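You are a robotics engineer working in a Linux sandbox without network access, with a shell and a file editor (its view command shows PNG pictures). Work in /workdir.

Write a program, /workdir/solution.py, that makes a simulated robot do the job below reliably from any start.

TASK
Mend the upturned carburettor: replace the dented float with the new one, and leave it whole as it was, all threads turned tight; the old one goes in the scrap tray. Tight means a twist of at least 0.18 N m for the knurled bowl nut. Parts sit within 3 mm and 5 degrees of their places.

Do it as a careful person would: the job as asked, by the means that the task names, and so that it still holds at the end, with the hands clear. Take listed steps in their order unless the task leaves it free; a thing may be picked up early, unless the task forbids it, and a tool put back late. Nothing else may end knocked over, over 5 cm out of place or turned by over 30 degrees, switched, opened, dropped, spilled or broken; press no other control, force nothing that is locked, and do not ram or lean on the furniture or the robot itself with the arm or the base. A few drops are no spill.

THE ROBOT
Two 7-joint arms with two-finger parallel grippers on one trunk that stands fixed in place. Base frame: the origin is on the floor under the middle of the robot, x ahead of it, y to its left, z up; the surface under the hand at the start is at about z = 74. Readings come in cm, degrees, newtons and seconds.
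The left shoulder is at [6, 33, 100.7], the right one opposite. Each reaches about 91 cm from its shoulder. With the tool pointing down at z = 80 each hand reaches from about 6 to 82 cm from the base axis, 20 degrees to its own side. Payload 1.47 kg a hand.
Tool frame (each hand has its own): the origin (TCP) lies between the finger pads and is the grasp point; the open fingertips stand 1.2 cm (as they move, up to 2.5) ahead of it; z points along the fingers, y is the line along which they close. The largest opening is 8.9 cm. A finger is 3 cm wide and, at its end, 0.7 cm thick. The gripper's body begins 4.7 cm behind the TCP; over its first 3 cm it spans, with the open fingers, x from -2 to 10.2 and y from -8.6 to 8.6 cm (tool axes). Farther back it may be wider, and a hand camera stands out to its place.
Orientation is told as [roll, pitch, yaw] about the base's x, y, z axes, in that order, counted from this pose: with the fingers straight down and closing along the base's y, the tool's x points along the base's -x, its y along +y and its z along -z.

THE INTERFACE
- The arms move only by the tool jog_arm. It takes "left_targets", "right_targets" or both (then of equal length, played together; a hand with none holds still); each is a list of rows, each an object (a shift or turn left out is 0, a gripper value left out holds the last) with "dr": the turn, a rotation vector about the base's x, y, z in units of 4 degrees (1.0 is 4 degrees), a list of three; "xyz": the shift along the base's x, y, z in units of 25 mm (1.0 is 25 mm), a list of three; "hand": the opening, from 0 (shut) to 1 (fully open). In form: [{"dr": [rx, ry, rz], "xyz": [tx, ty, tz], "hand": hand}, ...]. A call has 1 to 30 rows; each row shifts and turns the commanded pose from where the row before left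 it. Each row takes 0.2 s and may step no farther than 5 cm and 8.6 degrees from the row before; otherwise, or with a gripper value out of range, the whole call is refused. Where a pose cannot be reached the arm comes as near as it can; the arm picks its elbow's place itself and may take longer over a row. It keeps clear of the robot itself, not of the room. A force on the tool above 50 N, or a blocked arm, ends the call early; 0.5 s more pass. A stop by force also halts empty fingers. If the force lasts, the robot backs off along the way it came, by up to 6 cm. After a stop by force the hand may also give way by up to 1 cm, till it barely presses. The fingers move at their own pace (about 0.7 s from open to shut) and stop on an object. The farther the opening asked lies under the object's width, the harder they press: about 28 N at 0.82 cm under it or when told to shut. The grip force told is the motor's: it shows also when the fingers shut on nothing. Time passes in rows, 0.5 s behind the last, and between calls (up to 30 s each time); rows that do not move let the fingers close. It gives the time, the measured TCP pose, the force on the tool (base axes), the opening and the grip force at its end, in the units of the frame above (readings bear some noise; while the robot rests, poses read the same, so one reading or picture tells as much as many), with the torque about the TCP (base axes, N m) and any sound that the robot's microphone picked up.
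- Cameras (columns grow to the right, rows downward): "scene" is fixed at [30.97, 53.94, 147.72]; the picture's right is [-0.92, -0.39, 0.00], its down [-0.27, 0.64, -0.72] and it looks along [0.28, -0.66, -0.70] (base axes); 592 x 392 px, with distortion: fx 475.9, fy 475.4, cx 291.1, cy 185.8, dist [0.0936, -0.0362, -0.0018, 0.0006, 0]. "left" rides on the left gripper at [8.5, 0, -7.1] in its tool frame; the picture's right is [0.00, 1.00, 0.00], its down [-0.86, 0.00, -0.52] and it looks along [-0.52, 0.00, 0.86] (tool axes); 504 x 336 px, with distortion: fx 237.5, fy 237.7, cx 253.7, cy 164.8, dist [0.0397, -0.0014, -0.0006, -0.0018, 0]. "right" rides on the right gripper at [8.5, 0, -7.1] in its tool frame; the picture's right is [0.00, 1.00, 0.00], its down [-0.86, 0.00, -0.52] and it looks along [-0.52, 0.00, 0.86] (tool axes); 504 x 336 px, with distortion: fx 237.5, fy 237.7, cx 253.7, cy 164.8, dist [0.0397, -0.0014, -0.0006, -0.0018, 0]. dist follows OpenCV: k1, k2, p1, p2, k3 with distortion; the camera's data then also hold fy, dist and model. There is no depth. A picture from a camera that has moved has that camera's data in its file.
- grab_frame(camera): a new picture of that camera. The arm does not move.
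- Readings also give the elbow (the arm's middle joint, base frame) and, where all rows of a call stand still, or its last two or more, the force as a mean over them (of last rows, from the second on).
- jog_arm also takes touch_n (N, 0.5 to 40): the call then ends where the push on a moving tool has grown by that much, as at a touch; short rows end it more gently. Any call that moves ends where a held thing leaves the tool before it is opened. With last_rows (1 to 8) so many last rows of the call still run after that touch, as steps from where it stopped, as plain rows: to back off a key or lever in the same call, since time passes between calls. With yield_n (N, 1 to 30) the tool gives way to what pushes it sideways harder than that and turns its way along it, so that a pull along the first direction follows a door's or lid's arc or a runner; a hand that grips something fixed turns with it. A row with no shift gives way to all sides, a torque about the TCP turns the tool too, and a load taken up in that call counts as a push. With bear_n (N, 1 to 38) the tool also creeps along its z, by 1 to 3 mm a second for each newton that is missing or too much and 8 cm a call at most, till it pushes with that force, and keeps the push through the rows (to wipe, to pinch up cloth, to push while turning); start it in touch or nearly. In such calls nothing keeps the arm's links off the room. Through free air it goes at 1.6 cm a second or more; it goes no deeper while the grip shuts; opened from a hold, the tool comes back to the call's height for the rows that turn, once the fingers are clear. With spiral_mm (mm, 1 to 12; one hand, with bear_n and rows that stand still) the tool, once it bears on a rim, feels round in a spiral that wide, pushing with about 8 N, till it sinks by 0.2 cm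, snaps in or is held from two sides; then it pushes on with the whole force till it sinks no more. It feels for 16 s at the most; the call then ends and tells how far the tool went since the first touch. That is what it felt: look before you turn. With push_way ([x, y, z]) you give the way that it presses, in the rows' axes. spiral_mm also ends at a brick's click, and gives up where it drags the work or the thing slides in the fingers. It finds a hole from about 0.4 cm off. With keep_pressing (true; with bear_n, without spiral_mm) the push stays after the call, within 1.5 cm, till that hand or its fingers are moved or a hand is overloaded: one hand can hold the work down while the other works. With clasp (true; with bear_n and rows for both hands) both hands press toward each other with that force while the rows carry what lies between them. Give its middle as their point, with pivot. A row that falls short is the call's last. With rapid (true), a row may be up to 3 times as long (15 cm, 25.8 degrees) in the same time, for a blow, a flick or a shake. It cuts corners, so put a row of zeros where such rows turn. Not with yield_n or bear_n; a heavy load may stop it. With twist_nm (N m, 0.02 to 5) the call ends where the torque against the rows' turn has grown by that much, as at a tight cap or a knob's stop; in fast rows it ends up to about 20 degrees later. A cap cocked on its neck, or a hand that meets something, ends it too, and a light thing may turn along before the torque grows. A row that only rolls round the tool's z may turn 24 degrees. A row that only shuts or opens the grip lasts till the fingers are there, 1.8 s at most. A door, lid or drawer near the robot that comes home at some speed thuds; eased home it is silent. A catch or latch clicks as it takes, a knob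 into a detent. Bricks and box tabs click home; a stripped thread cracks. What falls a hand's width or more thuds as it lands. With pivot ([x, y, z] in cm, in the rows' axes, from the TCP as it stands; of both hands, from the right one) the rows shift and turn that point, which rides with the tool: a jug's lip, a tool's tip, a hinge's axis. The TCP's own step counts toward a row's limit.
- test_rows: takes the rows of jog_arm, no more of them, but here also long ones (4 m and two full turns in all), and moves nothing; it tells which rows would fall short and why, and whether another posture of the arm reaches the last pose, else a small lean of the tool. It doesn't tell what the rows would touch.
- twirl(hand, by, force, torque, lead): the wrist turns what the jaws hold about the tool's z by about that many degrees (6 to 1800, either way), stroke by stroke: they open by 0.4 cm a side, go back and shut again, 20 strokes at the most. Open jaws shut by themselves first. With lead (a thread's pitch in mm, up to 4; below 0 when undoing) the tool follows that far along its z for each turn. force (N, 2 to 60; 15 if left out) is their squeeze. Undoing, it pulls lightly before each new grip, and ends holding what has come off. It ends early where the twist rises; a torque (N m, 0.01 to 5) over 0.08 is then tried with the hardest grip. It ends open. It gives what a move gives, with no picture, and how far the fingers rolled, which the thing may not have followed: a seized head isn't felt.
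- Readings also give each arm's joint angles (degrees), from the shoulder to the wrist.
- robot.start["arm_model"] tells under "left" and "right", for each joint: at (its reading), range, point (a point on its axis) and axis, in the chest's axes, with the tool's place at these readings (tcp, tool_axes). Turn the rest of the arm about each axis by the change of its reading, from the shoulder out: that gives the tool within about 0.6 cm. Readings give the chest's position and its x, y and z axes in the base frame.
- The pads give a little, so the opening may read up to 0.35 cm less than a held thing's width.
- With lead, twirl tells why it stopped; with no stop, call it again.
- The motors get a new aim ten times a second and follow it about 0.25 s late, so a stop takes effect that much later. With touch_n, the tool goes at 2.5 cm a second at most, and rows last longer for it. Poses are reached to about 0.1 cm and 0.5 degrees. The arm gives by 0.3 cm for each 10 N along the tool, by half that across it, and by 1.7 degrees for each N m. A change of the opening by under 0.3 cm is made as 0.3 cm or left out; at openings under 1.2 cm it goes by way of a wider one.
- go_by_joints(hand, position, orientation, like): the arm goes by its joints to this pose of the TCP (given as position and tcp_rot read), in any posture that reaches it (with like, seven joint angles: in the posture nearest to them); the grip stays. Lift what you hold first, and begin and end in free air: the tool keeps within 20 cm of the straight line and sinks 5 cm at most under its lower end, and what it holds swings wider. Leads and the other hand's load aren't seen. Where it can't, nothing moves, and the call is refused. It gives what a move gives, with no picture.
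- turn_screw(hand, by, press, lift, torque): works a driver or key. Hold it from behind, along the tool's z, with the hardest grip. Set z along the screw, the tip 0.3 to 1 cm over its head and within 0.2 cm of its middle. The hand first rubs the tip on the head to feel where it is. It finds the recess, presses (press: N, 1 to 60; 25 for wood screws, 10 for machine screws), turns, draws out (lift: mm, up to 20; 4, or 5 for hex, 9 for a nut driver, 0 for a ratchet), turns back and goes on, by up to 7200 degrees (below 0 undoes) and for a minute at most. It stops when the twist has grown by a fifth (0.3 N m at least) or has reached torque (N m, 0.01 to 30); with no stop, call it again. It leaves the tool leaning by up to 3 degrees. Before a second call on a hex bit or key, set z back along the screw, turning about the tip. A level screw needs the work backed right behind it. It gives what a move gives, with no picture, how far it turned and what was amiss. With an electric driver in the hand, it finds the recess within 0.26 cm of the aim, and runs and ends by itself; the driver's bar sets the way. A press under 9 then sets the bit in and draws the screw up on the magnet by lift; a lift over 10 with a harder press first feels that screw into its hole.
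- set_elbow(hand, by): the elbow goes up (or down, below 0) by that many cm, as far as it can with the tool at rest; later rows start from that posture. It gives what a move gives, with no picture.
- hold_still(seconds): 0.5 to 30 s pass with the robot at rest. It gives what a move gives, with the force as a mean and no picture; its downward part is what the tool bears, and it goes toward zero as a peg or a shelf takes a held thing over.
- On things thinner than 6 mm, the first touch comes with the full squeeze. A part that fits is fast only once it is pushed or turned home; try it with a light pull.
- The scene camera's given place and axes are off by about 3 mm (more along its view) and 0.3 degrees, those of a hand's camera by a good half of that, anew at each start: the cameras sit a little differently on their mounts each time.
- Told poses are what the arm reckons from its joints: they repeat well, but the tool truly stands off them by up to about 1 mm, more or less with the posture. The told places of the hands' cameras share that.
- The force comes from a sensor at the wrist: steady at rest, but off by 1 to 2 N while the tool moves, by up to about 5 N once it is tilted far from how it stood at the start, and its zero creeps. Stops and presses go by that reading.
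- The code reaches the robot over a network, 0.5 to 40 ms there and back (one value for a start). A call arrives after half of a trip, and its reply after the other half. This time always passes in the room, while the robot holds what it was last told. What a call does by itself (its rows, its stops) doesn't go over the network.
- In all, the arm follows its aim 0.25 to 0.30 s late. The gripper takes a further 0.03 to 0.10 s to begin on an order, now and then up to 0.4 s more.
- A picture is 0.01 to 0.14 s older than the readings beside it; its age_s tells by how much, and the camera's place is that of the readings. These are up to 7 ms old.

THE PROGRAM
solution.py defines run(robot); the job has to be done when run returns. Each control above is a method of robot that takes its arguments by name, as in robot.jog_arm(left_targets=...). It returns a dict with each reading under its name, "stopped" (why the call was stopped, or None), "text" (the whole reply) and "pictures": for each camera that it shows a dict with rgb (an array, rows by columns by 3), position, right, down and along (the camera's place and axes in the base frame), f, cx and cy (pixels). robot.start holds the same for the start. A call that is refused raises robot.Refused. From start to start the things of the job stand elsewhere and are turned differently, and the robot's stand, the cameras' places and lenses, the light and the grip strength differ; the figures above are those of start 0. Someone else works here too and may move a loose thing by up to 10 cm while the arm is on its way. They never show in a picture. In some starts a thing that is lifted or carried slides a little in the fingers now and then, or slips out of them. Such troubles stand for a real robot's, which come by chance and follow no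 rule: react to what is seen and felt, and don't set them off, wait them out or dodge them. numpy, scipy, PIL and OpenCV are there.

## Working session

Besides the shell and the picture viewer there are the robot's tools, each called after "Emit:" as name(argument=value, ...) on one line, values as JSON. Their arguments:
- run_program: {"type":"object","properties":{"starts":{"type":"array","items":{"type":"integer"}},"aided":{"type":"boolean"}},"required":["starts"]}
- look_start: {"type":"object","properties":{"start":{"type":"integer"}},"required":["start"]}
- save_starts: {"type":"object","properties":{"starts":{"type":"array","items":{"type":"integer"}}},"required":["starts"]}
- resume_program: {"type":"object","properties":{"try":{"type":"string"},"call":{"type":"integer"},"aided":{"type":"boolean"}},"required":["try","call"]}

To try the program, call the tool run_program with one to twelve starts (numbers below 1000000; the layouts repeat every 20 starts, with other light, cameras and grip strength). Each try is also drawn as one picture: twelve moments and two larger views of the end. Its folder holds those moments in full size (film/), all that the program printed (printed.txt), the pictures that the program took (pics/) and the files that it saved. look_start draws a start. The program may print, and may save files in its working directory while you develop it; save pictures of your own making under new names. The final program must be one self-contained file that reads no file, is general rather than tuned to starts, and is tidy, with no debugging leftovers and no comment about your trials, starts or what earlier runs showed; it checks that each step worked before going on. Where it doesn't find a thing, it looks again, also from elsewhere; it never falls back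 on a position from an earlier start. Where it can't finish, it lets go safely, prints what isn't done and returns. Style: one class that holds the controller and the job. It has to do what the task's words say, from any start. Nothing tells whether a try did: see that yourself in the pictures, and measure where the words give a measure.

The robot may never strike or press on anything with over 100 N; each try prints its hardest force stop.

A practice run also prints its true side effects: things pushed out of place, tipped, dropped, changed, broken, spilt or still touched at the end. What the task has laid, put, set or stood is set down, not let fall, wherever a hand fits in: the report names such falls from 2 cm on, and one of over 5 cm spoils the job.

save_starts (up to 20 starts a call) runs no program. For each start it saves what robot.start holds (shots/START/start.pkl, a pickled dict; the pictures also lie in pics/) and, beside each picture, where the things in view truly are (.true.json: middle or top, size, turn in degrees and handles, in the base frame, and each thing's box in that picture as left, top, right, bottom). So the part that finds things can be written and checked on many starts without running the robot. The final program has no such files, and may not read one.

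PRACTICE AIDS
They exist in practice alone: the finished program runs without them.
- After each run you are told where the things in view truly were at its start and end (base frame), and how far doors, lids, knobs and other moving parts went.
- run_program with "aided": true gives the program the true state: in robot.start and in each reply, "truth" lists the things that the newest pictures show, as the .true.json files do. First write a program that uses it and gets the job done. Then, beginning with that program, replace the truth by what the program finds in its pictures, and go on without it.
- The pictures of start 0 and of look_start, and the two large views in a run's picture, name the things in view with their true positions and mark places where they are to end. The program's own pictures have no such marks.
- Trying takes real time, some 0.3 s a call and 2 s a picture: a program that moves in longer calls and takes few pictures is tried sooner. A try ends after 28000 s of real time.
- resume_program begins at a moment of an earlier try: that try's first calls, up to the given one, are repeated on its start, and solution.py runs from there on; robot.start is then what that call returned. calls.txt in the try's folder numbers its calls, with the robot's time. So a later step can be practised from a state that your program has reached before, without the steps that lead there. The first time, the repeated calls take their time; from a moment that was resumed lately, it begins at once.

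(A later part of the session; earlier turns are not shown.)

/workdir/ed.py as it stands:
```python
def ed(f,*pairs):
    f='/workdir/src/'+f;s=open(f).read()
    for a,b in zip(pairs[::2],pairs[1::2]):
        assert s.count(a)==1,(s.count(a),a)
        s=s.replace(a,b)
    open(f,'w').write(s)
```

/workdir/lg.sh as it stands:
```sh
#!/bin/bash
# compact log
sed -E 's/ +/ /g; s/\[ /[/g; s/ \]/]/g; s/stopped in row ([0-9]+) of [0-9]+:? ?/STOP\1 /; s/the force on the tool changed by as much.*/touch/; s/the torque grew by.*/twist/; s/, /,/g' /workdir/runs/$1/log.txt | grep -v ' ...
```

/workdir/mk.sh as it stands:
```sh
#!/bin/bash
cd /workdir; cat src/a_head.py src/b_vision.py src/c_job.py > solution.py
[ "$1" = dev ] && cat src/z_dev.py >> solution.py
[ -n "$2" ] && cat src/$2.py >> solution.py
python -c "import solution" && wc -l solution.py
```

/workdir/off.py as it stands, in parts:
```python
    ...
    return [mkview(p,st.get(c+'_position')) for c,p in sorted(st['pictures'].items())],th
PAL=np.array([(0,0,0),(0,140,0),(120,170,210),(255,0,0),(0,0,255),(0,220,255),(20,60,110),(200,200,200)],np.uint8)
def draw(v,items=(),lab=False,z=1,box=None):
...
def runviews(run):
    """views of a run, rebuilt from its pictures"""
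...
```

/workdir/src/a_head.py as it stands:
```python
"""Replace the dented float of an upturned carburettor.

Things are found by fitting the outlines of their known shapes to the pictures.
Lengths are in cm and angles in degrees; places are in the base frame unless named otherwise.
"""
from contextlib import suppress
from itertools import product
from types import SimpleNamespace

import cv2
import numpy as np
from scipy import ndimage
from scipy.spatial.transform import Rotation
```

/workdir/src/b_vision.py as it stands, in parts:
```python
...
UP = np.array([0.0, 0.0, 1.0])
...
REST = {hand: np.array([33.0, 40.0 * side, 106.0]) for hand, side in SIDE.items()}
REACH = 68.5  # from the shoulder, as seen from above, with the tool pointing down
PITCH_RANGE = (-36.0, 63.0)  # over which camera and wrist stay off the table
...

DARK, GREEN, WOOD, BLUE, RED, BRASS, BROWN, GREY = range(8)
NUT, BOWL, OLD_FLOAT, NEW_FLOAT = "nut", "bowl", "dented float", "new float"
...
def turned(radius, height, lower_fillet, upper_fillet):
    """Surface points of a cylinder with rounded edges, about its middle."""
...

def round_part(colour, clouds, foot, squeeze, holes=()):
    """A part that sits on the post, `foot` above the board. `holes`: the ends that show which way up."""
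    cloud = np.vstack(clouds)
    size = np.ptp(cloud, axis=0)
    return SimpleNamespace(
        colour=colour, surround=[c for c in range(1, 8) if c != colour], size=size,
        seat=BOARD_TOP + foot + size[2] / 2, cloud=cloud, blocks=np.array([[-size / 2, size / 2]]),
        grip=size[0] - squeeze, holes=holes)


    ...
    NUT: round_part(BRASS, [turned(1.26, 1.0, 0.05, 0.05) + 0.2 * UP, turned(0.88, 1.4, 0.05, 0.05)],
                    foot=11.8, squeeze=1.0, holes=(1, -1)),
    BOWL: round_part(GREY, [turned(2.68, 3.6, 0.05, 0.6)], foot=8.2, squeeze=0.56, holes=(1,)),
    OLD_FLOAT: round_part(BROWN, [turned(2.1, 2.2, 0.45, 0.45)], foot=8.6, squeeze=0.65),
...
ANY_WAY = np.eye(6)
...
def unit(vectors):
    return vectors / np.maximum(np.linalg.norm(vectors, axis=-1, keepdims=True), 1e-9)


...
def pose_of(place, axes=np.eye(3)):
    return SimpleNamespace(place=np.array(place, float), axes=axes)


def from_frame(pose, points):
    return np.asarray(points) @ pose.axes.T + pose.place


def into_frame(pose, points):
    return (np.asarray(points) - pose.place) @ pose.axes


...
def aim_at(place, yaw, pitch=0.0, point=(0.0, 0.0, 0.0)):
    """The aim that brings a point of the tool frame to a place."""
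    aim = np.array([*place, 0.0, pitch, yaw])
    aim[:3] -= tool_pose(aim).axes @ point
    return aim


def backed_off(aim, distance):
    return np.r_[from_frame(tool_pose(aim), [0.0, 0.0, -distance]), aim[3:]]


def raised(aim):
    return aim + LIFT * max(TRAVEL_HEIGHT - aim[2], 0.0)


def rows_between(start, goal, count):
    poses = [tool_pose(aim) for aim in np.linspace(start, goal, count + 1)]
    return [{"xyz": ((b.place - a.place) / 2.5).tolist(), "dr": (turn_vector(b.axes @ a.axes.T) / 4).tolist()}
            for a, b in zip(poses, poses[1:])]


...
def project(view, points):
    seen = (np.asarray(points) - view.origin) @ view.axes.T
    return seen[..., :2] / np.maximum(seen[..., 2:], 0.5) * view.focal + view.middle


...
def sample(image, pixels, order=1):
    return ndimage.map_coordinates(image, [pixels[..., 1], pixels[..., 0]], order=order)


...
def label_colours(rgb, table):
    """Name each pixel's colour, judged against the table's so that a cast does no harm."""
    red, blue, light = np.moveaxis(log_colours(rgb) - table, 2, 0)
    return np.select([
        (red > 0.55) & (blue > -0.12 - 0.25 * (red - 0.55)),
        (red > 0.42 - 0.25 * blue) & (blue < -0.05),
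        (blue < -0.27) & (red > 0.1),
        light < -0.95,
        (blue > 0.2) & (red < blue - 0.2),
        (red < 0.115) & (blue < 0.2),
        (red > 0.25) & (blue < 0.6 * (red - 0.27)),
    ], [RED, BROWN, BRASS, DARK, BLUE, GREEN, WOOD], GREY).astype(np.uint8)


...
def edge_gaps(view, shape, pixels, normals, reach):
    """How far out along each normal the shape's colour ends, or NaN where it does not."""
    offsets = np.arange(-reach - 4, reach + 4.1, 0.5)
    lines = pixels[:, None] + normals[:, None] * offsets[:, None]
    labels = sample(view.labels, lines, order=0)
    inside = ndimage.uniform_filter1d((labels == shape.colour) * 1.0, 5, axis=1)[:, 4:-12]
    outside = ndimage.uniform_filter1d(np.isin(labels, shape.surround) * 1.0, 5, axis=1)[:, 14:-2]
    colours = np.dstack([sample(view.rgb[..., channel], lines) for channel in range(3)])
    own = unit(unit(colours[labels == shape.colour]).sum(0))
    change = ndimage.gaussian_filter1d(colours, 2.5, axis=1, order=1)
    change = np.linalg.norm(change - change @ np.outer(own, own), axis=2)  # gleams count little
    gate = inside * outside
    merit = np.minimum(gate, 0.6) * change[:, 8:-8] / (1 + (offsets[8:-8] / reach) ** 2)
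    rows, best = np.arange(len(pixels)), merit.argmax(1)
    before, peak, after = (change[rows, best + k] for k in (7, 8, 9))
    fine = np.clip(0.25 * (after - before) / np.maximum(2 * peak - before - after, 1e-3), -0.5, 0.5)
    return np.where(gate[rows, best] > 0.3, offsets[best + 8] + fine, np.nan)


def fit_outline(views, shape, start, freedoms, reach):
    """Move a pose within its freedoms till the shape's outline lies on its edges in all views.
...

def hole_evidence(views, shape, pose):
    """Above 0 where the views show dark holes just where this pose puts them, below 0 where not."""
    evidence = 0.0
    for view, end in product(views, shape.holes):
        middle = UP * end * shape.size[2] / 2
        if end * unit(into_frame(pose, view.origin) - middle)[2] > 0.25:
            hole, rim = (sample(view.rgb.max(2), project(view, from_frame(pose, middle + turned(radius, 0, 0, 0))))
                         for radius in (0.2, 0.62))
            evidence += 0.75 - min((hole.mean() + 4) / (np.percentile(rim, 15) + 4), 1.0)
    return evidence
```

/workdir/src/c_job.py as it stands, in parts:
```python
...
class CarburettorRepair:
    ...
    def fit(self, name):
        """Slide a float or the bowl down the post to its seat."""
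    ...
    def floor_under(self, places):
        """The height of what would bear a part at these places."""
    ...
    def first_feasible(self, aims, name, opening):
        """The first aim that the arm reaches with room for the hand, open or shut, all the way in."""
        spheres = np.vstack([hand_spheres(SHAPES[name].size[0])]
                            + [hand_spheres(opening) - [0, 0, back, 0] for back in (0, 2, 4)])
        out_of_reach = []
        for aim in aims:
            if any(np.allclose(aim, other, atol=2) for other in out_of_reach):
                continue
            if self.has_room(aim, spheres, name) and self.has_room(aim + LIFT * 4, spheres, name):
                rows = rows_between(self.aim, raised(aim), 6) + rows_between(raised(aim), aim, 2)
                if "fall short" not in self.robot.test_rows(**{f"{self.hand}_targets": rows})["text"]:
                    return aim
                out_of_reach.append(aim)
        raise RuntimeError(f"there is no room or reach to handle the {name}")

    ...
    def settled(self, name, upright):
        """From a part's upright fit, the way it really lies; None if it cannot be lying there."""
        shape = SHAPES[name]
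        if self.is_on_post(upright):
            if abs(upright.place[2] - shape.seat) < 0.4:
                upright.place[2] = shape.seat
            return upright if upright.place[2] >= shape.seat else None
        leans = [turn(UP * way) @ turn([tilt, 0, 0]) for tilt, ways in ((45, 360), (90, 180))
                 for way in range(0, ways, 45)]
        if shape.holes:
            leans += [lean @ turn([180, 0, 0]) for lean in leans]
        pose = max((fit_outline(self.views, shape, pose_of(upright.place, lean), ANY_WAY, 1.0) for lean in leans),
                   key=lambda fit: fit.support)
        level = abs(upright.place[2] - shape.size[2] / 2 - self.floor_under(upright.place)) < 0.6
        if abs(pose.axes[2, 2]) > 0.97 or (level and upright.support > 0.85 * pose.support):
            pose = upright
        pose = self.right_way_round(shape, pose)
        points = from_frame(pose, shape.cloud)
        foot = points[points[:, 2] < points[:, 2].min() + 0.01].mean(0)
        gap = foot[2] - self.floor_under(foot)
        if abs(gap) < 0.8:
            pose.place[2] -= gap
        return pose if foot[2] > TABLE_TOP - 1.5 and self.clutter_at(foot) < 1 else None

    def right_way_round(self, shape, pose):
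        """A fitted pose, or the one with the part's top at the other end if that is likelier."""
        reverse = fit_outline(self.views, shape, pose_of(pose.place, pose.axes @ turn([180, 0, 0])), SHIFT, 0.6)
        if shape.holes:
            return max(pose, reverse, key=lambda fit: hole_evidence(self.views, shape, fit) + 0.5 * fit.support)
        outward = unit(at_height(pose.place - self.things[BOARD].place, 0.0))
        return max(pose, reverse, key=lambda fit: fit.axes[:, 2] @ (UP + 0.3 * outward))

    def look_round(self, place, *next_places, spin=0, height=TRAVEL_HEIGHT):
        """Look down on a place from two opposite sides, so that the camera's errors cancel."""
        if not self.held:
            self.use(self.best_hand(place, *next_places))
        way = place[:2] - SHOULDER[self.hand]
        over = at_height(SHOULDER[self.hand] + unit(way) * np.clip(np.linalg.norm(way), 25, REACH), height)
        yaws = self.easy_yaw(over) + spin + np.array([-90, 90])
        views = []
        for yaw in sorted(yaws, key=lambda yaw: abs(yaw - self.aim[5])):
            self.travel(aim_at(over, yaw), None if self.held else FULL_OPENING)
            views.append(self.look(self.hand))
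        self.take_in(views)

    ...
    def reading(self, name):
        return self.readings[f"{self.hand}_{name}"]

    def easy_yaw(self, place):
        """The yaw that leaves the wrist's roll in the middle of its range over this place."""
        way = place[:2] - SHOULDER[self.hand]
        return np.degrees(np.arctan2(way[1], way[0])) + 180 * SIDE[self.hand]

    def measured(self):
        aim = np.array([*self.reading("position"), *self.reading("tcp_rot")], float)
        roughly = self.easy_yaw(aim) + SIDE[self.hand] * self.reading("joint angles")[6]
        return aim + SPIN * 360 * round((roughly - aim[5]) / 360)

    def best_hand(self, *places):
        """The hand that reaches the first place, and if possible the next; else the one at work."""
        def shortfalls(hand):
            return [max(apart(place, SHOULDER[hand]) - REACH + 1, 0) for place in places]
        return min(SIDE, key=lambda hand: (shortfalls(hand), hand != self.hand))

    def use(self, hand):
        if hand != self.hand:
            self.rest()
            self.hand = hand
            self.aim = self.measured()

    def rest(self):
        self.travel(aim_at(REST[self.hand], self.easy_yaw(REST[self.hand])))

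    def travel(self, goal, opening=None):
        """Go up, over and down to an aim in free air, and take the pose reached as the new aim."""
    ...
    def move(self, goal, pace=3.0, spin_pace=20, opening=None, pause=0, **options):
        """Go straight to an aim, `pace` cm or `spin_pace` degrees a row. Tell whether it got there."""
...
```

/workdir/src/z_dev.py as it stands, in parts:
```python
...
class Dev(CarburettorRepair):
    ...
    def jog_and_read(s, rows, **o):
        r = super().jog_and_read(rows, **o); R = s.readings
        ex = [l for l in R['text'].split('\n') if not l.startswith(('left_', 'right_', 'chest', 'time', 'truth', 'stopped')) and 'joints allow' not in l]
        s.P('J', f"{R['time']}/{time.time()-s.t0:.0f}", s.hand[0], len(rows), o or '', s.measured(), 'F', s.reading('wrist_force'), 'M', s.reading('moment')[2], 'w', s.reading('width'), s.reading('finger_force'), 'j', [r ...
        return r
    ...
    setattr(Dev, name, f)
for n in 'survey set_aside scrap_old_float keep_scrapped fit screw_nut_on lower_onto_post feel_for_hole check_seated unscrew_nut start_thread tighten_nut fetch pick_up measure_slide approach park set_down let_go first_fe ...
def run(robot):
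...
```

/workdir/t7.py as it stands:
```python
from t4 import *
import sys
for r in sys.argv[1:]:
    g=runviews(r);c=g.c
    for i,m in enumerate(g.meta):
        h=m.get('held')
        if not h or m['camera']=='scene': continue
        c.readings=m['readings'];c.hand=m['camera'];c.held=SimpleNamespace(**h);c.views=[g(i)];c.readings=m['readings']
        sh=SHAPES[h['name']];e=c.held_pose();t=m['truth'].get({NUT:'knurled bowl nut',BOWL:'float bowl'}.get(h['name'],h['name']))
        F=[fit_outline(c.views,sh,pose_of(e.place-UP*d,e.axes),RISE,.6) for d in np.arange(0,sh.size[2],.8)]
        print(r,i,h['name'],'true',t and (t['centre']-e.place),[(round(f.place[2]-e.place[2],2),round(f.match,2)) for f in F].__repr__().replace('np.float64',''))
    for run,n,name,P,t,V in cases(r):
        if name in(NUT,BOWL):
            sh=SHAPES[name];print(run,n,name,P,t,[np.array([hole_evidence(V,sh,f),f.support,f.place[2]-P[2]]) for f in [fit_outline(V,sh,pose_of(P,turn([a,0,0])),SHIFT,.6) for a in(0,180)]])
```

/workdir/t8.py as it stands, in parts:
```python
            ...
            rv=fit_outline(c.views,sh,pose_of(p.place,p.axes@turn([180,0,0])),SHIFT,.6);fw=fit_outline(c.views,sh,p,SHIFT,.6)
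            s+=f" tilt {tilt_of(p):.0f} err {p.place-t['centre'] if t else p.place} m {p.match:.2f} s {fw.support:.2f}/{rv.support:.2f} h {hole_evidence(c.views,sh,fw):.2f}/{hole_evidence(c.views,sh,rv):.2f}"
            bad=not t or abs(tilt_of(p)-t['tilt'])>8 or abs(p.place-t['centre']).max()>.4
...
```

```bash
cd /workdir && python - <<'E'
from ed import ed
s=open('src/b_vision.py').read();i=s.index('def hole_evidence')
s=s[:i]+'''def top_evidence(views, shape, pose):
    """1 if a part's supposed top is a plain face with a small dark hole, -1 if not, 0 if it is unseen."""
    top = UP * shape.size[2] / 2
    radii = np.r_[0.2, np.linspace(0.6, 1.08, 9)]
    spots = from_frame(pose, top + radii[:, None, None] * turned(1.0, 0, 0, 0)[:36])
    verdicts = []
    for view in views:
        if unit(into_frame(pose, view.origin) - top)[2] > 0.4:
            light = np.log(sample(view.rgb.max(2), project(view, spots)) + 4)
            face = ndimage.gaussian_filter1d(light[1:], 1, axis=1, mode="wrap")
            grooves = np.minimum(np.maximum.accumulate(face), np.maximum.accumulate(face[::-1])[::-1]) - face
            verdicts.append(1 if grooves.max(0).mean() < 0.04 and light[0].mean() < face.mean() - 0.3 else -1)
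    return min(verdicts, default=0)


'''
open('src/b_vision.py','w').write(s)
ed('b_vision.py','foot, squeeze, holes=()):\n    """A part that sits on the post, `foot` above the board. `holes`: the ends that show which way up."""','foot, squeeze, has_top=False):\n    """A part that belongs on the post, with its underside `foot` above the board."""',
'holes=holes','has_top=has_top','holes=(1, -1)','has_top=True','holes=(1,)','has_top=True')
ed('c_job.py','''        if shape.holes:
            leans +=''','''        if shape.has_top:
            leans +=''',
'''        if shape.holes:
            return max(pose, reverse, key=lambda fit: hole_evidence(self.views, shape, fit) + 0.5 * fit.support)''',
'''        if shape.has_top:
            return max(pose, reverse, key=lambda fit: fit.support + 0.2 * top_evidence(self.views, shape, fit))''',
'''        pose = max((fit_outline(self.views, shape, pose_of(upright.place, lean), ANY_WAY, 1.0) for lean in leans),
                   key=lambda fit: fit.support)
        level = abs(upright.place[2] - shape.size[2] / 2 - self.floor_under(upright.place)) < 0.6
        if abs(pose.axes[2, 2]) > 0.97 or (level and upright.support > 0.85 * pose.support):
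            pose = upright
        pose = self.right_way_round(shape, pose)
''','''        fits = [fit_outline(self.views, shape, pose_of(upright.place, lean), ANY_WAY, 1.0) for lean in leans]
        pose = self.right_way_round(shape, max(fits, key=lambda fit: fit.support))
        flat = self.right_way_round(shape, upright)
        borne = abs(flat.place[2] - shape.size[2] / 2 - self.floor_under(flat.place)) < 0.6
        if abs(pose.axes[2, 2]) > 0.97 or flat.support > pose.support * (0.85 if borne else 1.0):
            pose = flat
''',
# posture
'''        if not self.held:
            self.use(self.best_hand(place, *next_places))
''','''        if not self.held:
            self.use(self.best_hand(place, *next_places))
        if self.is_contorted():
            self.rest()
''',
'''        self.travel(aim_at(REST[self.hand], self.easy_yaw(REST[self.hand])))
''','''        """Take the hand out of the way, and its arm back to a plain posture with the elbow up."""
        place = REST[self.hand]
        aim = aim_at(place, self.easy_yaw(place))
        self.move(raised(self.aim))
        self.move(aim)
        if self.is_contorted():
            self.readings.update(self.robot.go_by_joints(
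                hand=self.hand, position=place.tolist(), orientation=[0.0, 0.0, float(aim[5] + 180) % 360 - 180],
                like=REST_JOINTS))
        self.aim = self.measured()

    def is_contorted(self):
        _, _, upper_arm_roll, _, forearm_roll, wrist_bend, wrist_roll = self.reading("joint angles")
        return max(abs(upper_arm_roll), abs(forearm_roll)) > 80 or wrist_bend < 0 or abs(wrist_roll) > 172
''',
'''                rows = rows_between(self.aim, raised(aim), 6) + rows_between(raised(aim), aim, 2)
''','''                path = [self.aim, raised(backed_off(aim, 5.0)), aim, raised(aim)]
                rows = [row for leg in zip(path, path[1:], (6, 2, 2)) for row in rows_between(*leg)]
''')
ed('b_vision.py','REACH = 68.5','REST_JOINTS = [-14.0, -40.0, 0.0, 135.0, 0.0, 84.0, 0.0]\nREACH = 68.5')
E
sed -i 's/hole_evidence/top_evidence/g' t8.py t7.py; python t8.py "p and p.match<.62 or bad" 014_start26 014_start47 | cut -c1-170; python t7.py 014_start26 014_start47 | grep true
```

```text
014_start26 [0, 1, 2] new float true ([52.6, -23.4, 76.9], 0) tilt 0 err [-0.15 -0.35  0.  ] m 0.91 s 2.72/2.72 h -1.00/0.00  2.1s
014_start26 [3, 4] nut true ([49.9, -2.7, 88.3], 0) tilt 0 err [-0.12 -0.09  0.  ] m 0.42 s 1.23/1.23 h -1.00/0.00  0.3s
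014_start26 [3, 4, 5] nut true ([49.9, -2.7, 88.3], 0) tilt 0 err [-0.11 -0.07  0.  ] m 0.72 s 1.95/1.95 h -1.00/0.00  3.2s
014_start26 [6, 7] bowl true ([49.8, -2.7, 85.8], 0) tilt 0 err [-0.06 -0.03  0.  ] m 0.59 s 1.24/1.21 h -1.00/0.00  1.5s
014_start26 [6, 7, 8] bowl true ([49.8, -2.7, 85.8], 0) tilt 0 err [-0.05 -0.04  0.  ] m 0.68 s 1.95/1.75 h -1.00/0.00  1.7s
014_start26 [9, 10] nut true ([35.5, -0.4, 74.7], 0) tilt 0 err [-0.04 -0.03 -0.  ] m 0.77 s 1.67/1.67 h 1.00/0.00  1.5s
014_start26 [9, 10, 11] nut true ([35.5, -0.4, 74.7], 0) tilt 0 err [-0.05  0.   -0.  ] m 0.81 s 2.47/2.47 h 1.00/0.00  2.1s
014_start26 [12, 13] nut true ([34.6, -5.4, 75.3], 90) tilt 90 err [-0.08 -0.05 -0.04] m 0.81 s 1.58/1.32 h 0.00/0.00  2.1s
014_start26 [12, 13, 14] nut true ([34.6, -5.4, 75.3], 90) tilt 90 err [-0.09 -0.04 -0.05] m 0.80 s 2.40/1.91 h 0.00/-1.00  3.0s
014_start47 [0, 1, 2] new float true ([59.2, -15.1, 76.9], 0) tilt 0 err [ 0.19 -0.38  0.  ] m 0.95 s 2.84/2.84 h -1.00/0.00  1.8s
014_start47 [3, 4] nut true ([57.5, 0.0, 88.3], 0) tilt 0 err [-0.01 -0.01  0.  ] m 0.65 s 1.57/1.57 h 1.00/0.00  0.2s
014_start47 [3, 4, 5] nut true ([57.5, 0.0, 88.3], 0) tilt 0 err [-0.01 -0.02  0.  ] m 0.77 s 2.35/2.35 h 1.00/0.00  4.3s
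014_start47 [6, 7] bowl true ([57.6, 0.0, 85.8], 0) tilt 0 err [-0.06  0.01  0.  ] m 0.73 s 1.52/1.47 h 1.00/0.00  2.6s
014_start47 [6, 7, 8] bowl true ([57.6, 0.0, 85.8], 0) tilt 0 err [-0.07 -0.01  0.  ] m 0.73 s 2.23/2.09 h -1.00/0.00  1.7s
014_start47 [9, 10] nut true ([41.1, 0.0, 74.7], 0) tilt 0 err [-0.09  0.03 -0.  ] m 0.63 s 1.56/1.56 h 1.00/0.00  1.0s
014_start47 [9, 10, 11] nut true ([41.1, 0.0, 74.7], 0) tilt 0 err [-0.04  0.02 -0.  ] m 0.83 s 2.40/2.40 h 1.00/0.00  1.8s
014_start47 [12, 13] nut true ([41.2, 5.0, 75.3], 90) tilt 90 err [-0.02  0.03 -0.04] m 0.78 s 1.62/1.25 h 0.00/0.00  0.9s
014_start47 [12, 13, 14] nut true ([41.2, 5.0, 75.3], 90) tilt 90 err [-0.03  0.03 -0.04] m 0.82 s 2.42/2.02 h 0.00/1.00  1.8s
014_start47 [15, 16] nut true ([41.0, 0.5, 74.7], 180) tilt 180 err [-0.01 -0.05 -0.  ] m 0.75 s 1.70/1.70 h 0.00/-1.00  1.3s
014_start47 [15, 16, 17] nut true ([41.0, 0.5, 74.7], 180) tilt 180 err [-0.01 -0.03 -0.  ] m 0.81 s 2.53/2.53 h 0.00/-1.00  1.5s
014_start47 [18, 19] bowl true ([41.0, -10.0, 75.8], 0) tilt 0 err [-0.03  0.01 -0.  ] m 0.62 s 1.35/1.30 h 1.00/0.00  1.3s
014_start47 [18, 19, 20] bowl true ([41.0, -10.0, 75.8], 0) tilt 0 err [ 0.04 -0.08 -0.  ] m 0.61 s 1.78/1.69 h 1.00/0.00  2.8s
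014_start47 [21, 22] bowl true ([40.0, 9.7, 76.7], 90) tilt 90 err [ 0.    0.02 -0.02] m 0.68 s 1.54/1.40 h 0.00/0.00  1.2s
014_start47 [21, 22, 23] bowl true ([40.0, 9.7, 76.7], 90) tilt 90 err [ 0.01  0.09 -0.02] m 0.77 s 2.26/2.20 h 0.00/0.00  1.2s
014_start47 [24, 25] bowl true ([38.1, -9.5, 75.8], 180) tilt 180 err [-0.01  0.02  0.  ] m 0.60 s 1.23/1.19 h 0.00/-1.00  1.0s
014_start47 [27, 28] nut true ([41.0, 0.5, 74.7], 180) tilt 180 err [-0.04 -0.04 -0.  ] m 0.77 s 1.72/1.72 h 0.00/-1.00  1.2s
014_start47 [27, 28, 29] nut true ([41.0, 0.5, 74.7], 180) tilt 180 err [ 0.03 -0.03 -0.  ] m 0.84 s 2.59/2.59 h 0.00/-1.00  2.1s
014_start47 [30, 31] nut true ([41.0, 5.4, 75.3], 90) tilt 91 err [-0.03 -0.01 -0.04] m 0.82 s 1.73/1.41 h 0.00/0.00  1.3s
014_start47 [30, 31, 32] nut true ([41.0, 5.4, 75.3], 90) tilt 90 err [-0.04  0.01 -0.04] m 0.92 s 2.66/2.31 h -1.00/0.00  2.0s
014_start47 [33, 34] nut true ([40.9, 0.8, 74.7], 0) tilt 0 err [ 0.   -0.04 -0.  ] m 0.68 s 1.61/1.61 h 1.00/0.00  1.2s
014_start47 [33, 34, 35] nut true ([40.9, 0.8, 74.7], 0) tilt 0 err [ 0.01 -0.04 -0.  ] m 0.80 s 2.38/2.38 h 1.00/0.00  1.6s
014_start47 [36, 37] bowl true ([34.6, -6.8, 75.8], 180) tilt 180 err [-0.02  0.    0.  ] m 0.56 s 1.30/1.26 h 0.00/-1.00  0.7s
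014_start47 [38, 39] bowl true ([34.6, -6.8, 75.8], 180) tilt 180 err [-0.03  0.04  0.  ] m 0.60 s 1.23/1.21 h 0.00/-1.00  1.0s
014_start47 [38, 39, 40] bowl true ([34.6, -6.8, 75.8], 180) tilt 180 err [-0.01  0.04  0.  ] m 0.60 s 1.82/1.73 h 0.00/-1.00  1.8s
014_start47 [41, 42] bowl true ([41.1, -9.7, 76.7], 90) tilt 91 err [-0.07  0.03  0.  ] m 0.76 s 1.61/1.52 h 0.00/0.00  2.1s
014_start47 [41, 42, 43] bowl true ([41.1, -9.7, 76.7], 90) tilt 91 err [-0.09  0.08  0.  ] m 0.74 s 2.13/1.93 h 0.00/0.00  3.1s
014_start47 [44, 45] bowl true ([40.9, 11.1, 75.8], 0) tilt 0 err [-0.07  0.04 -0.  ] m 0.68 s 1.42/1.36 h 1.00/0.00  1.1s
014_start47 [44, 45, 46] bowl true ([40.9, 11.1, 75.8], 0) tilt 0 err [-0.09  0.06 -0.  ] m 0.68 s 2.02/1.78 h 1.00/0.00  1.6s
```

View /workdir/v/f.png

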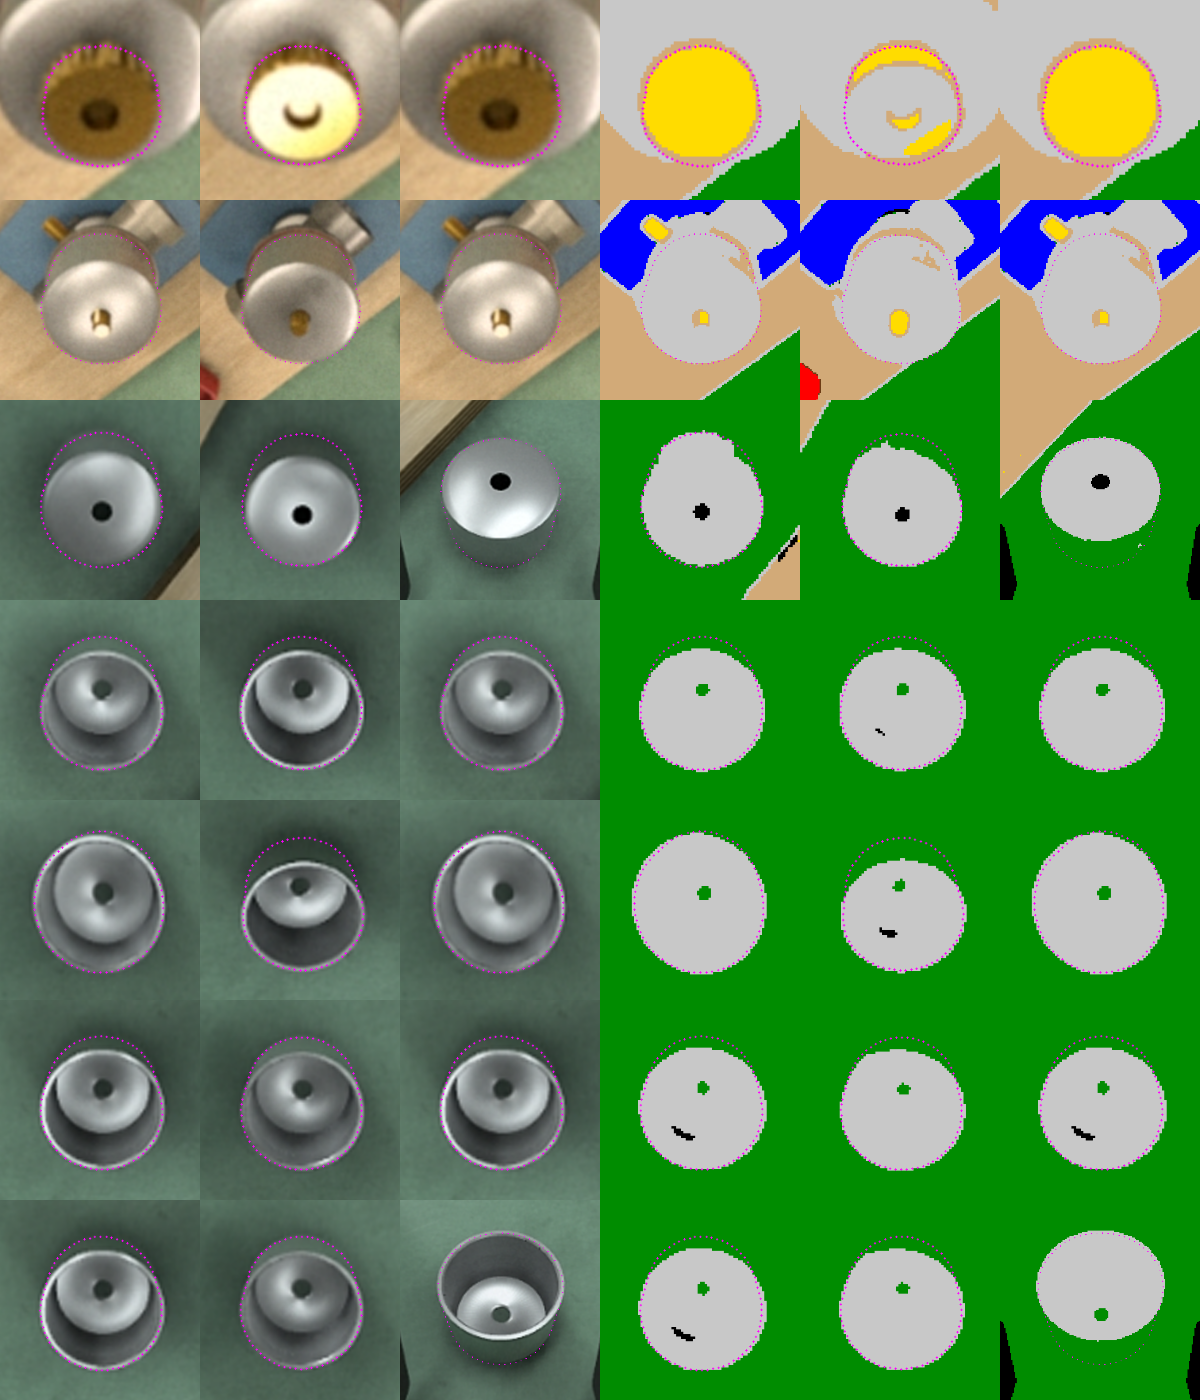

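```bash
cd /workdir && python - <<'E'
from off import *
g=runviews('014_start26');v=g(4);u=project(v,np.array([49.8,-2.8,89])).astype(int);print(v.rgb[u[1]+8,u[0]-26:u[0]+27:3].round().astype(int).tolist())
from ed import ed
ed('b_vision.py','DARK, GREEN, WOOD, BLUE, RED, BRASS, BROWN, GREY = range(8)','DARK, GLARE, GREEN, WOOD, BLUE, RED, BRASS, BROWN, GREY = range(9)',
'for c in range(1, 8) if','for c in range(GREEN, GREY + 1) if',
'''    return np.select([
        (red > 0.55)''','''    return np.select([
        (rgb[..., :2].min(2) > 235) & (blue > -0.27),
        (red > 0.55)''',
'(blue < -0.27) & (red > 0.1),','(blue < -0.27) & ((red > 0.1) | (rgb[..., 0] > 235)),',
'], [RED, BROWN','], [GLARE, RED, BROWN',
'inside = ndimage.uniform_filter1d((labels == shape.colour) * 1.0','inside = ndimage.uniform_filter1d(np.isin(labels, (shape.colour, GLARE)) * 1.0')
E
python t8.py "len(V)==3" 014_start26 | cut -c1-170; cat t1.py
```

```text
[[183, 153, 115], [147, 130, 104], [142, 127, 112], [149, 132, 110], [231, 217, 184], [255, 254, 207], [255, 255, 196], [255, 255, 182], [255, 254, 170], [255, 255, 159], [252, 246, 145], [252, 243, 133], [255, 237, 126], [254, 224, 128], [152, 133, 92], [128, 117, 99], [136, 119, 97], [196, 167, 125]]
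014_start26 [0, 1, 2] new float true ([52.6, -23.4, 76.9], 0) tilt 0 err [-0.15 -0.35  0.  ] m 0.91 s 2.72/2.72 h -1.00/0.00  2.2s
from off import *
ims=[]
for s in range(40):
    t=time.time();st,th=load(s);c=CarburettorRepair(SimpleNamespace(start=st,test_rows=lambda **k:{'text':''}));c.take_in([c.view_of(*x) for x in st['pictures'].items()]);o=[s]
    for n,k,m in((BOARD,'carburettor board',180),(STAND,'upturned carburettor',180),(TRAY,'scrap tray',90)):
        p=c.things.get(n)
        o+=['|',None] if p is None or k not in th else ['|',(p.place-th[k]['centre'])[:2],round((yaw(p)-th[k]['yaw']+m/2)%m-m/2,1),round(p.match,2)]
    p=c.find_part(NEW_FLOAT);T=th['new float']
    o+=['| F',None] if p is None else ['| F',p.place-T['centre'],round(tilt_of(p)),T['tilt'],round(p.match,2)]
    print(*o,round(time.time()-t,1))
    if s<20:
        im=np.dstack([c.bare*120,(c.floor_under(GRID)-74)*70,(c.clutter>0)*200]).astype(np.uint8)
        u=((np.array(T['centre'][:2])-GRID[0,0])/CELL).astype(int);cv2.circle(im,(int(u[1]),int(u[0])),4,(255,255,255));ims.append(im[::-1,::-1])
mont(ims,'v/a.png',5,1)Traceback (most recent call last):
  File "/workdir/t8.py", line 34, in <module>
    if eval(sys.argv[1]) and (t or p): ims+=[cv2.resize(draw(v,[(sh,p or pose_of(t['centre']))],z=3,box=int(v.focal[0]*sh.size[0]*.9/np.linalg.norm(v.origin-(p.place if p else t['centre']))),lab=l),(200,200)) for l in(0,1) for v in (c.views*2)[:3]]
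                                                        ~~~~^^^^^^^^^^^^^^^^^^^^^^^^^^^^^^^^^^^^^^^^^^^^^^^^^^^^^^^^^^^^^^^^^^^^^^^^^^^^^^^^^^^^^^^^^^^^^^^^^^^^^^^^^^^^^^^^^^^^^^^^^^^^^^^^^^^^^^^^^
  File "/workdir/off.py", line 21, in draw
    im=PAL[v.labels] if lab else v.rgb[...,::-1].clip(0,255).astype(np.uint8).copy()
       ~~~^^^^^^^^^^
IndexError: index 8 is out of bounds for axis 0 with size 8
```

```bash
cd /workdir && sed -i 's/PAL=np.array(\[(0,0,0),/PAL=np.array([(0,0,0),(255,255,255),/' off.py && python t8.py "False" 014_start26 | cut -c1-170; python t1.py
```

```text
014_start26 [0, 1, 2] new float true ([52.6, -23.4, 76.9], 0) tilt 0 err [-0.15 -0.35  0.  ] m 0.91 s 2.72/2.72 h -1.00/0.00  2.5s
014_start26 [3, 4] nut true ([49.9, -2.7, 88.3], 0) tilt 0 err [-0.11 -0.08  0.  ] m 0.62 s 1.42/1.42 h -1.00/0.00  0.4s
014_start26 [3, 4, 5] nut true ([49.9, -2.7, 88.3], 0) tilt 0 err [-0.11 -0.09  0.  ] m 0.71 s 2.15/2.15 h -1.00/0.00  3.2s
014_start26 [6, 7] bowl true ([49.8, -2.7, 85.8], 0) tilt 0 err [-0.06 -0.03  0.  ] m 0.59 s 1.24/1.21 h -1.00/0.00  1.5s
014_start26 [6, 7, 8] bowl true ([49.8, -2.7, 85.8], 0) tilt 0 err [-0.05 -0.04  0.  ] m 0.68 s 1.94/1.76 h -1.00/0.00  1.8s
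014_start26 [9, 10] nut true ([35.5, -0.4, 74.7], 0) tilt 0 err [-0.04 -0.03 -0.  ] m 0.77 s 1.67/1.67 h 1.00/0.00  1.2s
014_start26 [9, 10, 11] nut true ([35.5, -0.4, 74.7], 0) tilt 0 err [-0.05  0.   -0.  ] m 0.81 s 2.47/2.47 h 1.00/0.00  2.0s
014_start26 [12, 13] nut true ([34.6, -5.4, 75.3], 90) tilt 90 err [-0.08 -0.05 -0.04] m 0.81 s 1.58/1.32 h 0.00/0.00  2.3s
014_start26 [12, 13, 14] nut true ([34.6, -5.4, 75.3], 90) tilt 90 err [-0.09 -0.04 -0.05] m 0.80 s 2.40/1.91 h 0.00/-1.00  3.7s
0 | [-0.32  0.01] 0.6 0.8 | [-0.04 -0.07] 0.0 0.73 | [-0.25 -0.05] 0.4 0.72 | F [-0.18 -0.03 -0.  ] 0 0 0.93 5.2
1 | [0.17 0.04] -0.1 0.8 | [0.52 0.05] -0.3 0.8 | [0.45 0.19] -0.2 0.72 | F [0.59 0.11 0.  ] 0 0 0.85 3.7
2 | [-0.24  0.04] 0.4 0.83 | [-0.08 -0.04] 0.2 0.68 | [-0.15 -0.06] 0.1 0.55 | F [-0.27  0.05 -0.  ] 0 0 0.92 4.0
3 | [-0.1  -0.01] 0.2 0.81 | [ 0.14 -0.18] 0.5 0.73 | [-0.14 -0.14] -0.0 0.66 | F [ 0.01 -0.09 -0.  ] 0 0 0.89 4.0
4 | [-0.12  0.01] -0.1 0.8 | [ 0.2  -0.01] 0.4 0.66 | [-0.04  0.02] -0.4 0.56 | F [ 0.62 -0.15 -1.19] 35 38 0.93 3.4
5 | [-0.3  -0.06] -0.0 0.82 | [-0.16 -0.01] -0.3 0.67 | [-0.51  0.04] -0.1 0.67 | F [-0.12  0.02 -0.06] 43 45 0.83 3.1
6 | [-0.13 -0.12] 0.4 0.8 | [ 0.07 -0.09] -0.1 0.7 | [-0.    0.02] 0.3 0.59 | F [-0.07  0.   -0.  ] 0 0 0.91 2.9
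7 | [ 0.05 -0.06] -0.3 0.77 | [ 0.32 -0.1 ] 0.4 0.62 | [ 0.39 -0.03] -0.6 0.56 | F [ 0.44 -0.15 -0.  ] 0 0 0.9 4.3
8 | [-0.15  0.19] 0.3 0.76 | [0.07 0.26] 0.2 0.75 | [-0.11  0.21] 0.1 0.71 | F [-0.21  0.48  0.01] 89 90 0.87 3.9
9 | [0.3  0.02] 0.4 0.77 | [0.63 0.11] 0.4 0.67 | [1.03 0.03] 0.3 0.48 | F [ 0.63 -0.06  0.  ] 0 0 0.83 3.4
10 | [ 0.02 -0.14] -0.2 0.77 | [ 0.33 -0.09] -0.2 0.78 | [ 0.29 -0.03] -0.3 0.7 | F [ 0.58 -0.32 -0.04] 44 48 0.91 3.7
11 | [-0.07 -0.08] 0.2 0.81 | [ 0.04 -0.01] -0.3 0.69 | [0.03 0.04] -0.1 0.79 | F [-0.1  -0.06 -0.06] 42 45 0.79 3.3
12 | [-0.15 -0.14] -0.0 0.87 | [ 0.12 -0.06] -0.4 0.66 | [-0.08 -0.04] 0.0 0.71 | F [-0.06  0.04 -0.  ] 0 0 0.96 4.9
13 | [-0.04 -0.04] 0.3 0.85 | [0.28 0.02] 0.4 0.67 | [0.05 0.07] 0.3 0.57 | F [ 0.15 -0.06 -0.  ] 0 0 0.9 2.0
14 | [-0.16  0.01] 0.0 0.77 | [0.03 0.19] 0.5 0.69 | [-0.09  0.06] -0.1 0.7 | F [-0.17  0.18 -0.17] 36 40 0.85 2.4
15 | [-0.03 -0.14] -0.3 0.81 | [0.13 0.03] -0.1 0.67 | [ 0.03 -0.03] -0.3 0.68 | F [-0.01 -0.06 -0.01] 39 42 0.89 1.9
16 | [-0.14 -0.14] 0.5 0.82 | [ 0.12 -0.18] 0.1 0.71 | [-0.12 -0.1 ] 0.5 0.67 | F [-0.02 -0.15 -0.  ] 0 0 0.96 2.6
17 | [0.13 0.02] -0.3 0.71 | [0.52 0.11] -0.7 0.65 | [0.48 0.31] -0.2 0.66 | F [ 0.42 -0.09 -0.1 ] 34 39 0.9 3.0
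18 | [-0.19 -0.03] 0.4 0.7 | [0.05 0.07] 0.4 0.63 | [-0.06  0.11] 0.1 0.74 | F [-0.3   0.16 -0.09] 41 43 0.89 2.5
19 | [-0.19 -0.01] 0.5 0.77 | [0.05 0.08] 0.0 0.71 | [-0.11  0.12] 0.5 0.69 | F [-0.21  0.16  0.  ] 0 0 0.91 2.5
20 | [-0.    0.04] 0.3 0.86 | [ 0.33 -0.08] -0.3 0.71 | [0.22 0.05] 0.5 0.63 | F [ 0.24 -0.13 -0.  ] 0 0 0.94 3.6
21 | [ 0.23 -0.14] -0.1 0.77 | [ 0.6  -0.11] -0.1 0.76 | [0.52 0.04] -0.1 0.72 | F [ 0.3  -0.09  0.  ] 0 0 0.72 3.5
22 | [-0.21 -0.14] 0.2 0.84 | [-0.04 -0.13] -0.1 0.66 | [-0.2  -0.15] 0.1 0.72 | F [-0.2  -0.13  0.  ] 0 0 0.96 3.4
23 | [-0.29  0.04] 0.2 0.8 | [ 0.02 -0.09] 0.5 0.7 | [-0.29  0.01] 0.1 0.7 | F [-0.27  0.06  0.  ] 0 0 0.82 4.1
24 | [-0.18  0.04] -0.4 0.79 | [0.11 0.03] 0.1 0.63 | [-0.12  0.03] -0.3 0.68 | F [-0.1   0.08 -0.03] 38 38 0.83 2.5
25 | [-0.06 -0.25] -0.0 0.76 | [ 0.07 -0.14] -0.3 0.68 | [-0.03 -0.16] -0.3 0.74 | F [-0.02 -0.09 -0.08] 41 45 0.9 3.1
26 | [-0.33 -0.26] 0.2 0.75 | [-0.12 -0.27] -0.5 0.63 | [-0.12 -0.09] 0.2 0.49 | F [-0.15 -0.35  0.  ] 0 0 0.91 4.3
27 | [-0.15  0.03] -0.3 0.82 | [-0.   -0.03] 0.4 0.71 | [-0.05  0.12] -0.6 0.56 | F [-0.15  0.01  0.  ] 0 0 0.93 3.8
28 | [-0.1  -0.37] 0.1 0.77 | [ 0.1  -0.25] 0.0 0.72 | [-0.14 -0.31] 0.0 0.7 | F [-0.22 -0.21  0.01] 91 90 0.93 4.1
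29 | [ 0.13 -0.01] 0.3 0.77 | [0.55 0.14] 0.2 0.65 | [1.03 0.04] -0.1 0.51 | F [ 0.4 -0.  -0. ] 0 0 0.93 3.0
30 | [-0.19 -0.36] -0.3 0.71 | [ 0.04 -0.25] -0.5 0.66 | [-0.11 -0.34] -0.3 0.63 | F [-0.31 -0.22 -0.02] 46 48 0.8 2.9
31 | [-0.21  0.05] 0.5 0.77 | [-0.    0.05] -0.1 0.66 | [-0.09  0.13] 0.2 0.84 | F [ 0.07 -0.01 -0.09] 40 45 0.82 2.0
32 | [-0.23  0.01] -0.1 0.78 | [ 0.05 -0.  ] -0.5 0.63 | [-0.11  0.01] -0.3 0.47 | F [-0.34  0.1   0.  ] 0 0 0.94 1.5
33 | [-0.15 -0.01] 0.3 0.85 | [0.12 0.03] 0.4 0.71 | [-0.13  0.1 ] 0.4 0.75 | F [-0.16 -0.02 -0.  ] 0 0 0.92 1.9
34 | [-0.04 -0.02] -0.2 0.79 | [0.23 0.18] 0.4 0.81 | [0.1  0.16] -0.0 0.73 | F [ 0.42 -0.12 -0.14] 37 40 0.92 2.9
35 | [-0.11 -0.11] -0.2 0.8 | [-0.11  0.12] -0.0 0.68 | [-0.23  0.14] -0.2 0.71 | F [-0.37  0.09 -0.02] 38 42 0.91 2.3
36 | [-0.11 -0.03] 0.5 0.83 | [ 0.19 -0.1 ] 0.1 0.76 | [0.13 0.06] 0.4 0.66 | F [-0.06 -0.02 -0.  ] 0 0 0.95 4.0
37 | [-0.24 -0.12] -0.1 0.8 | [ 0.01 -0.12] -0.5 0.69 | [-0.22  0.03] -0.1 0.79 | F [-0.17 -0.17 -0.04] 37 39 0.91 4.7
38 | [ 0.12 -0.18] 0.2 0.77 | [ 0.42 -0.02] 0.2 0.66 | [0.3  0.07] -0.0 0.57 | F [ 0.14 -0.06 -0.13] 38 43 0.89 4.2
39 | [-0.2  -0.11] 0.4 0.77 | [ 0.11 -0.17] 0.1 0.66 | [ 0.04 -0.09] 0.4 0.61 | F [ 0.06 -0.26  0.  ] 0 0 0.94 3.1
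```

```bash
cd /workdir && python - <<'E'
from ed import ed
ed('z_dev.py',"[round(s.reading('joint angles')[i]) for i in (0, 6)]","[round(x) for x in s.reading('joint angles')]",'measure_slide approach park','measure_slide approach rest park')
E
cat > sm.sh <<'E'
#!/bin/bash
for d in /workdir/runs/$1*; do r=$(basename $d); echo "=== $r"; cat $d/printed.txt | cut -c1-160; ./lg.sh $r | grep "${2:-LOC\|^!!\|END [kfnd]\|heard\|< measure_sl\|< tight}" | sed 's/ stand <.*//; s/^ *//; s/ax\[[^]]*\]//' | cut -c1-${3:-170}; done
E
chmod +x sm.sh; ./mk.sh dev
```

```text
1160 solution.py
```

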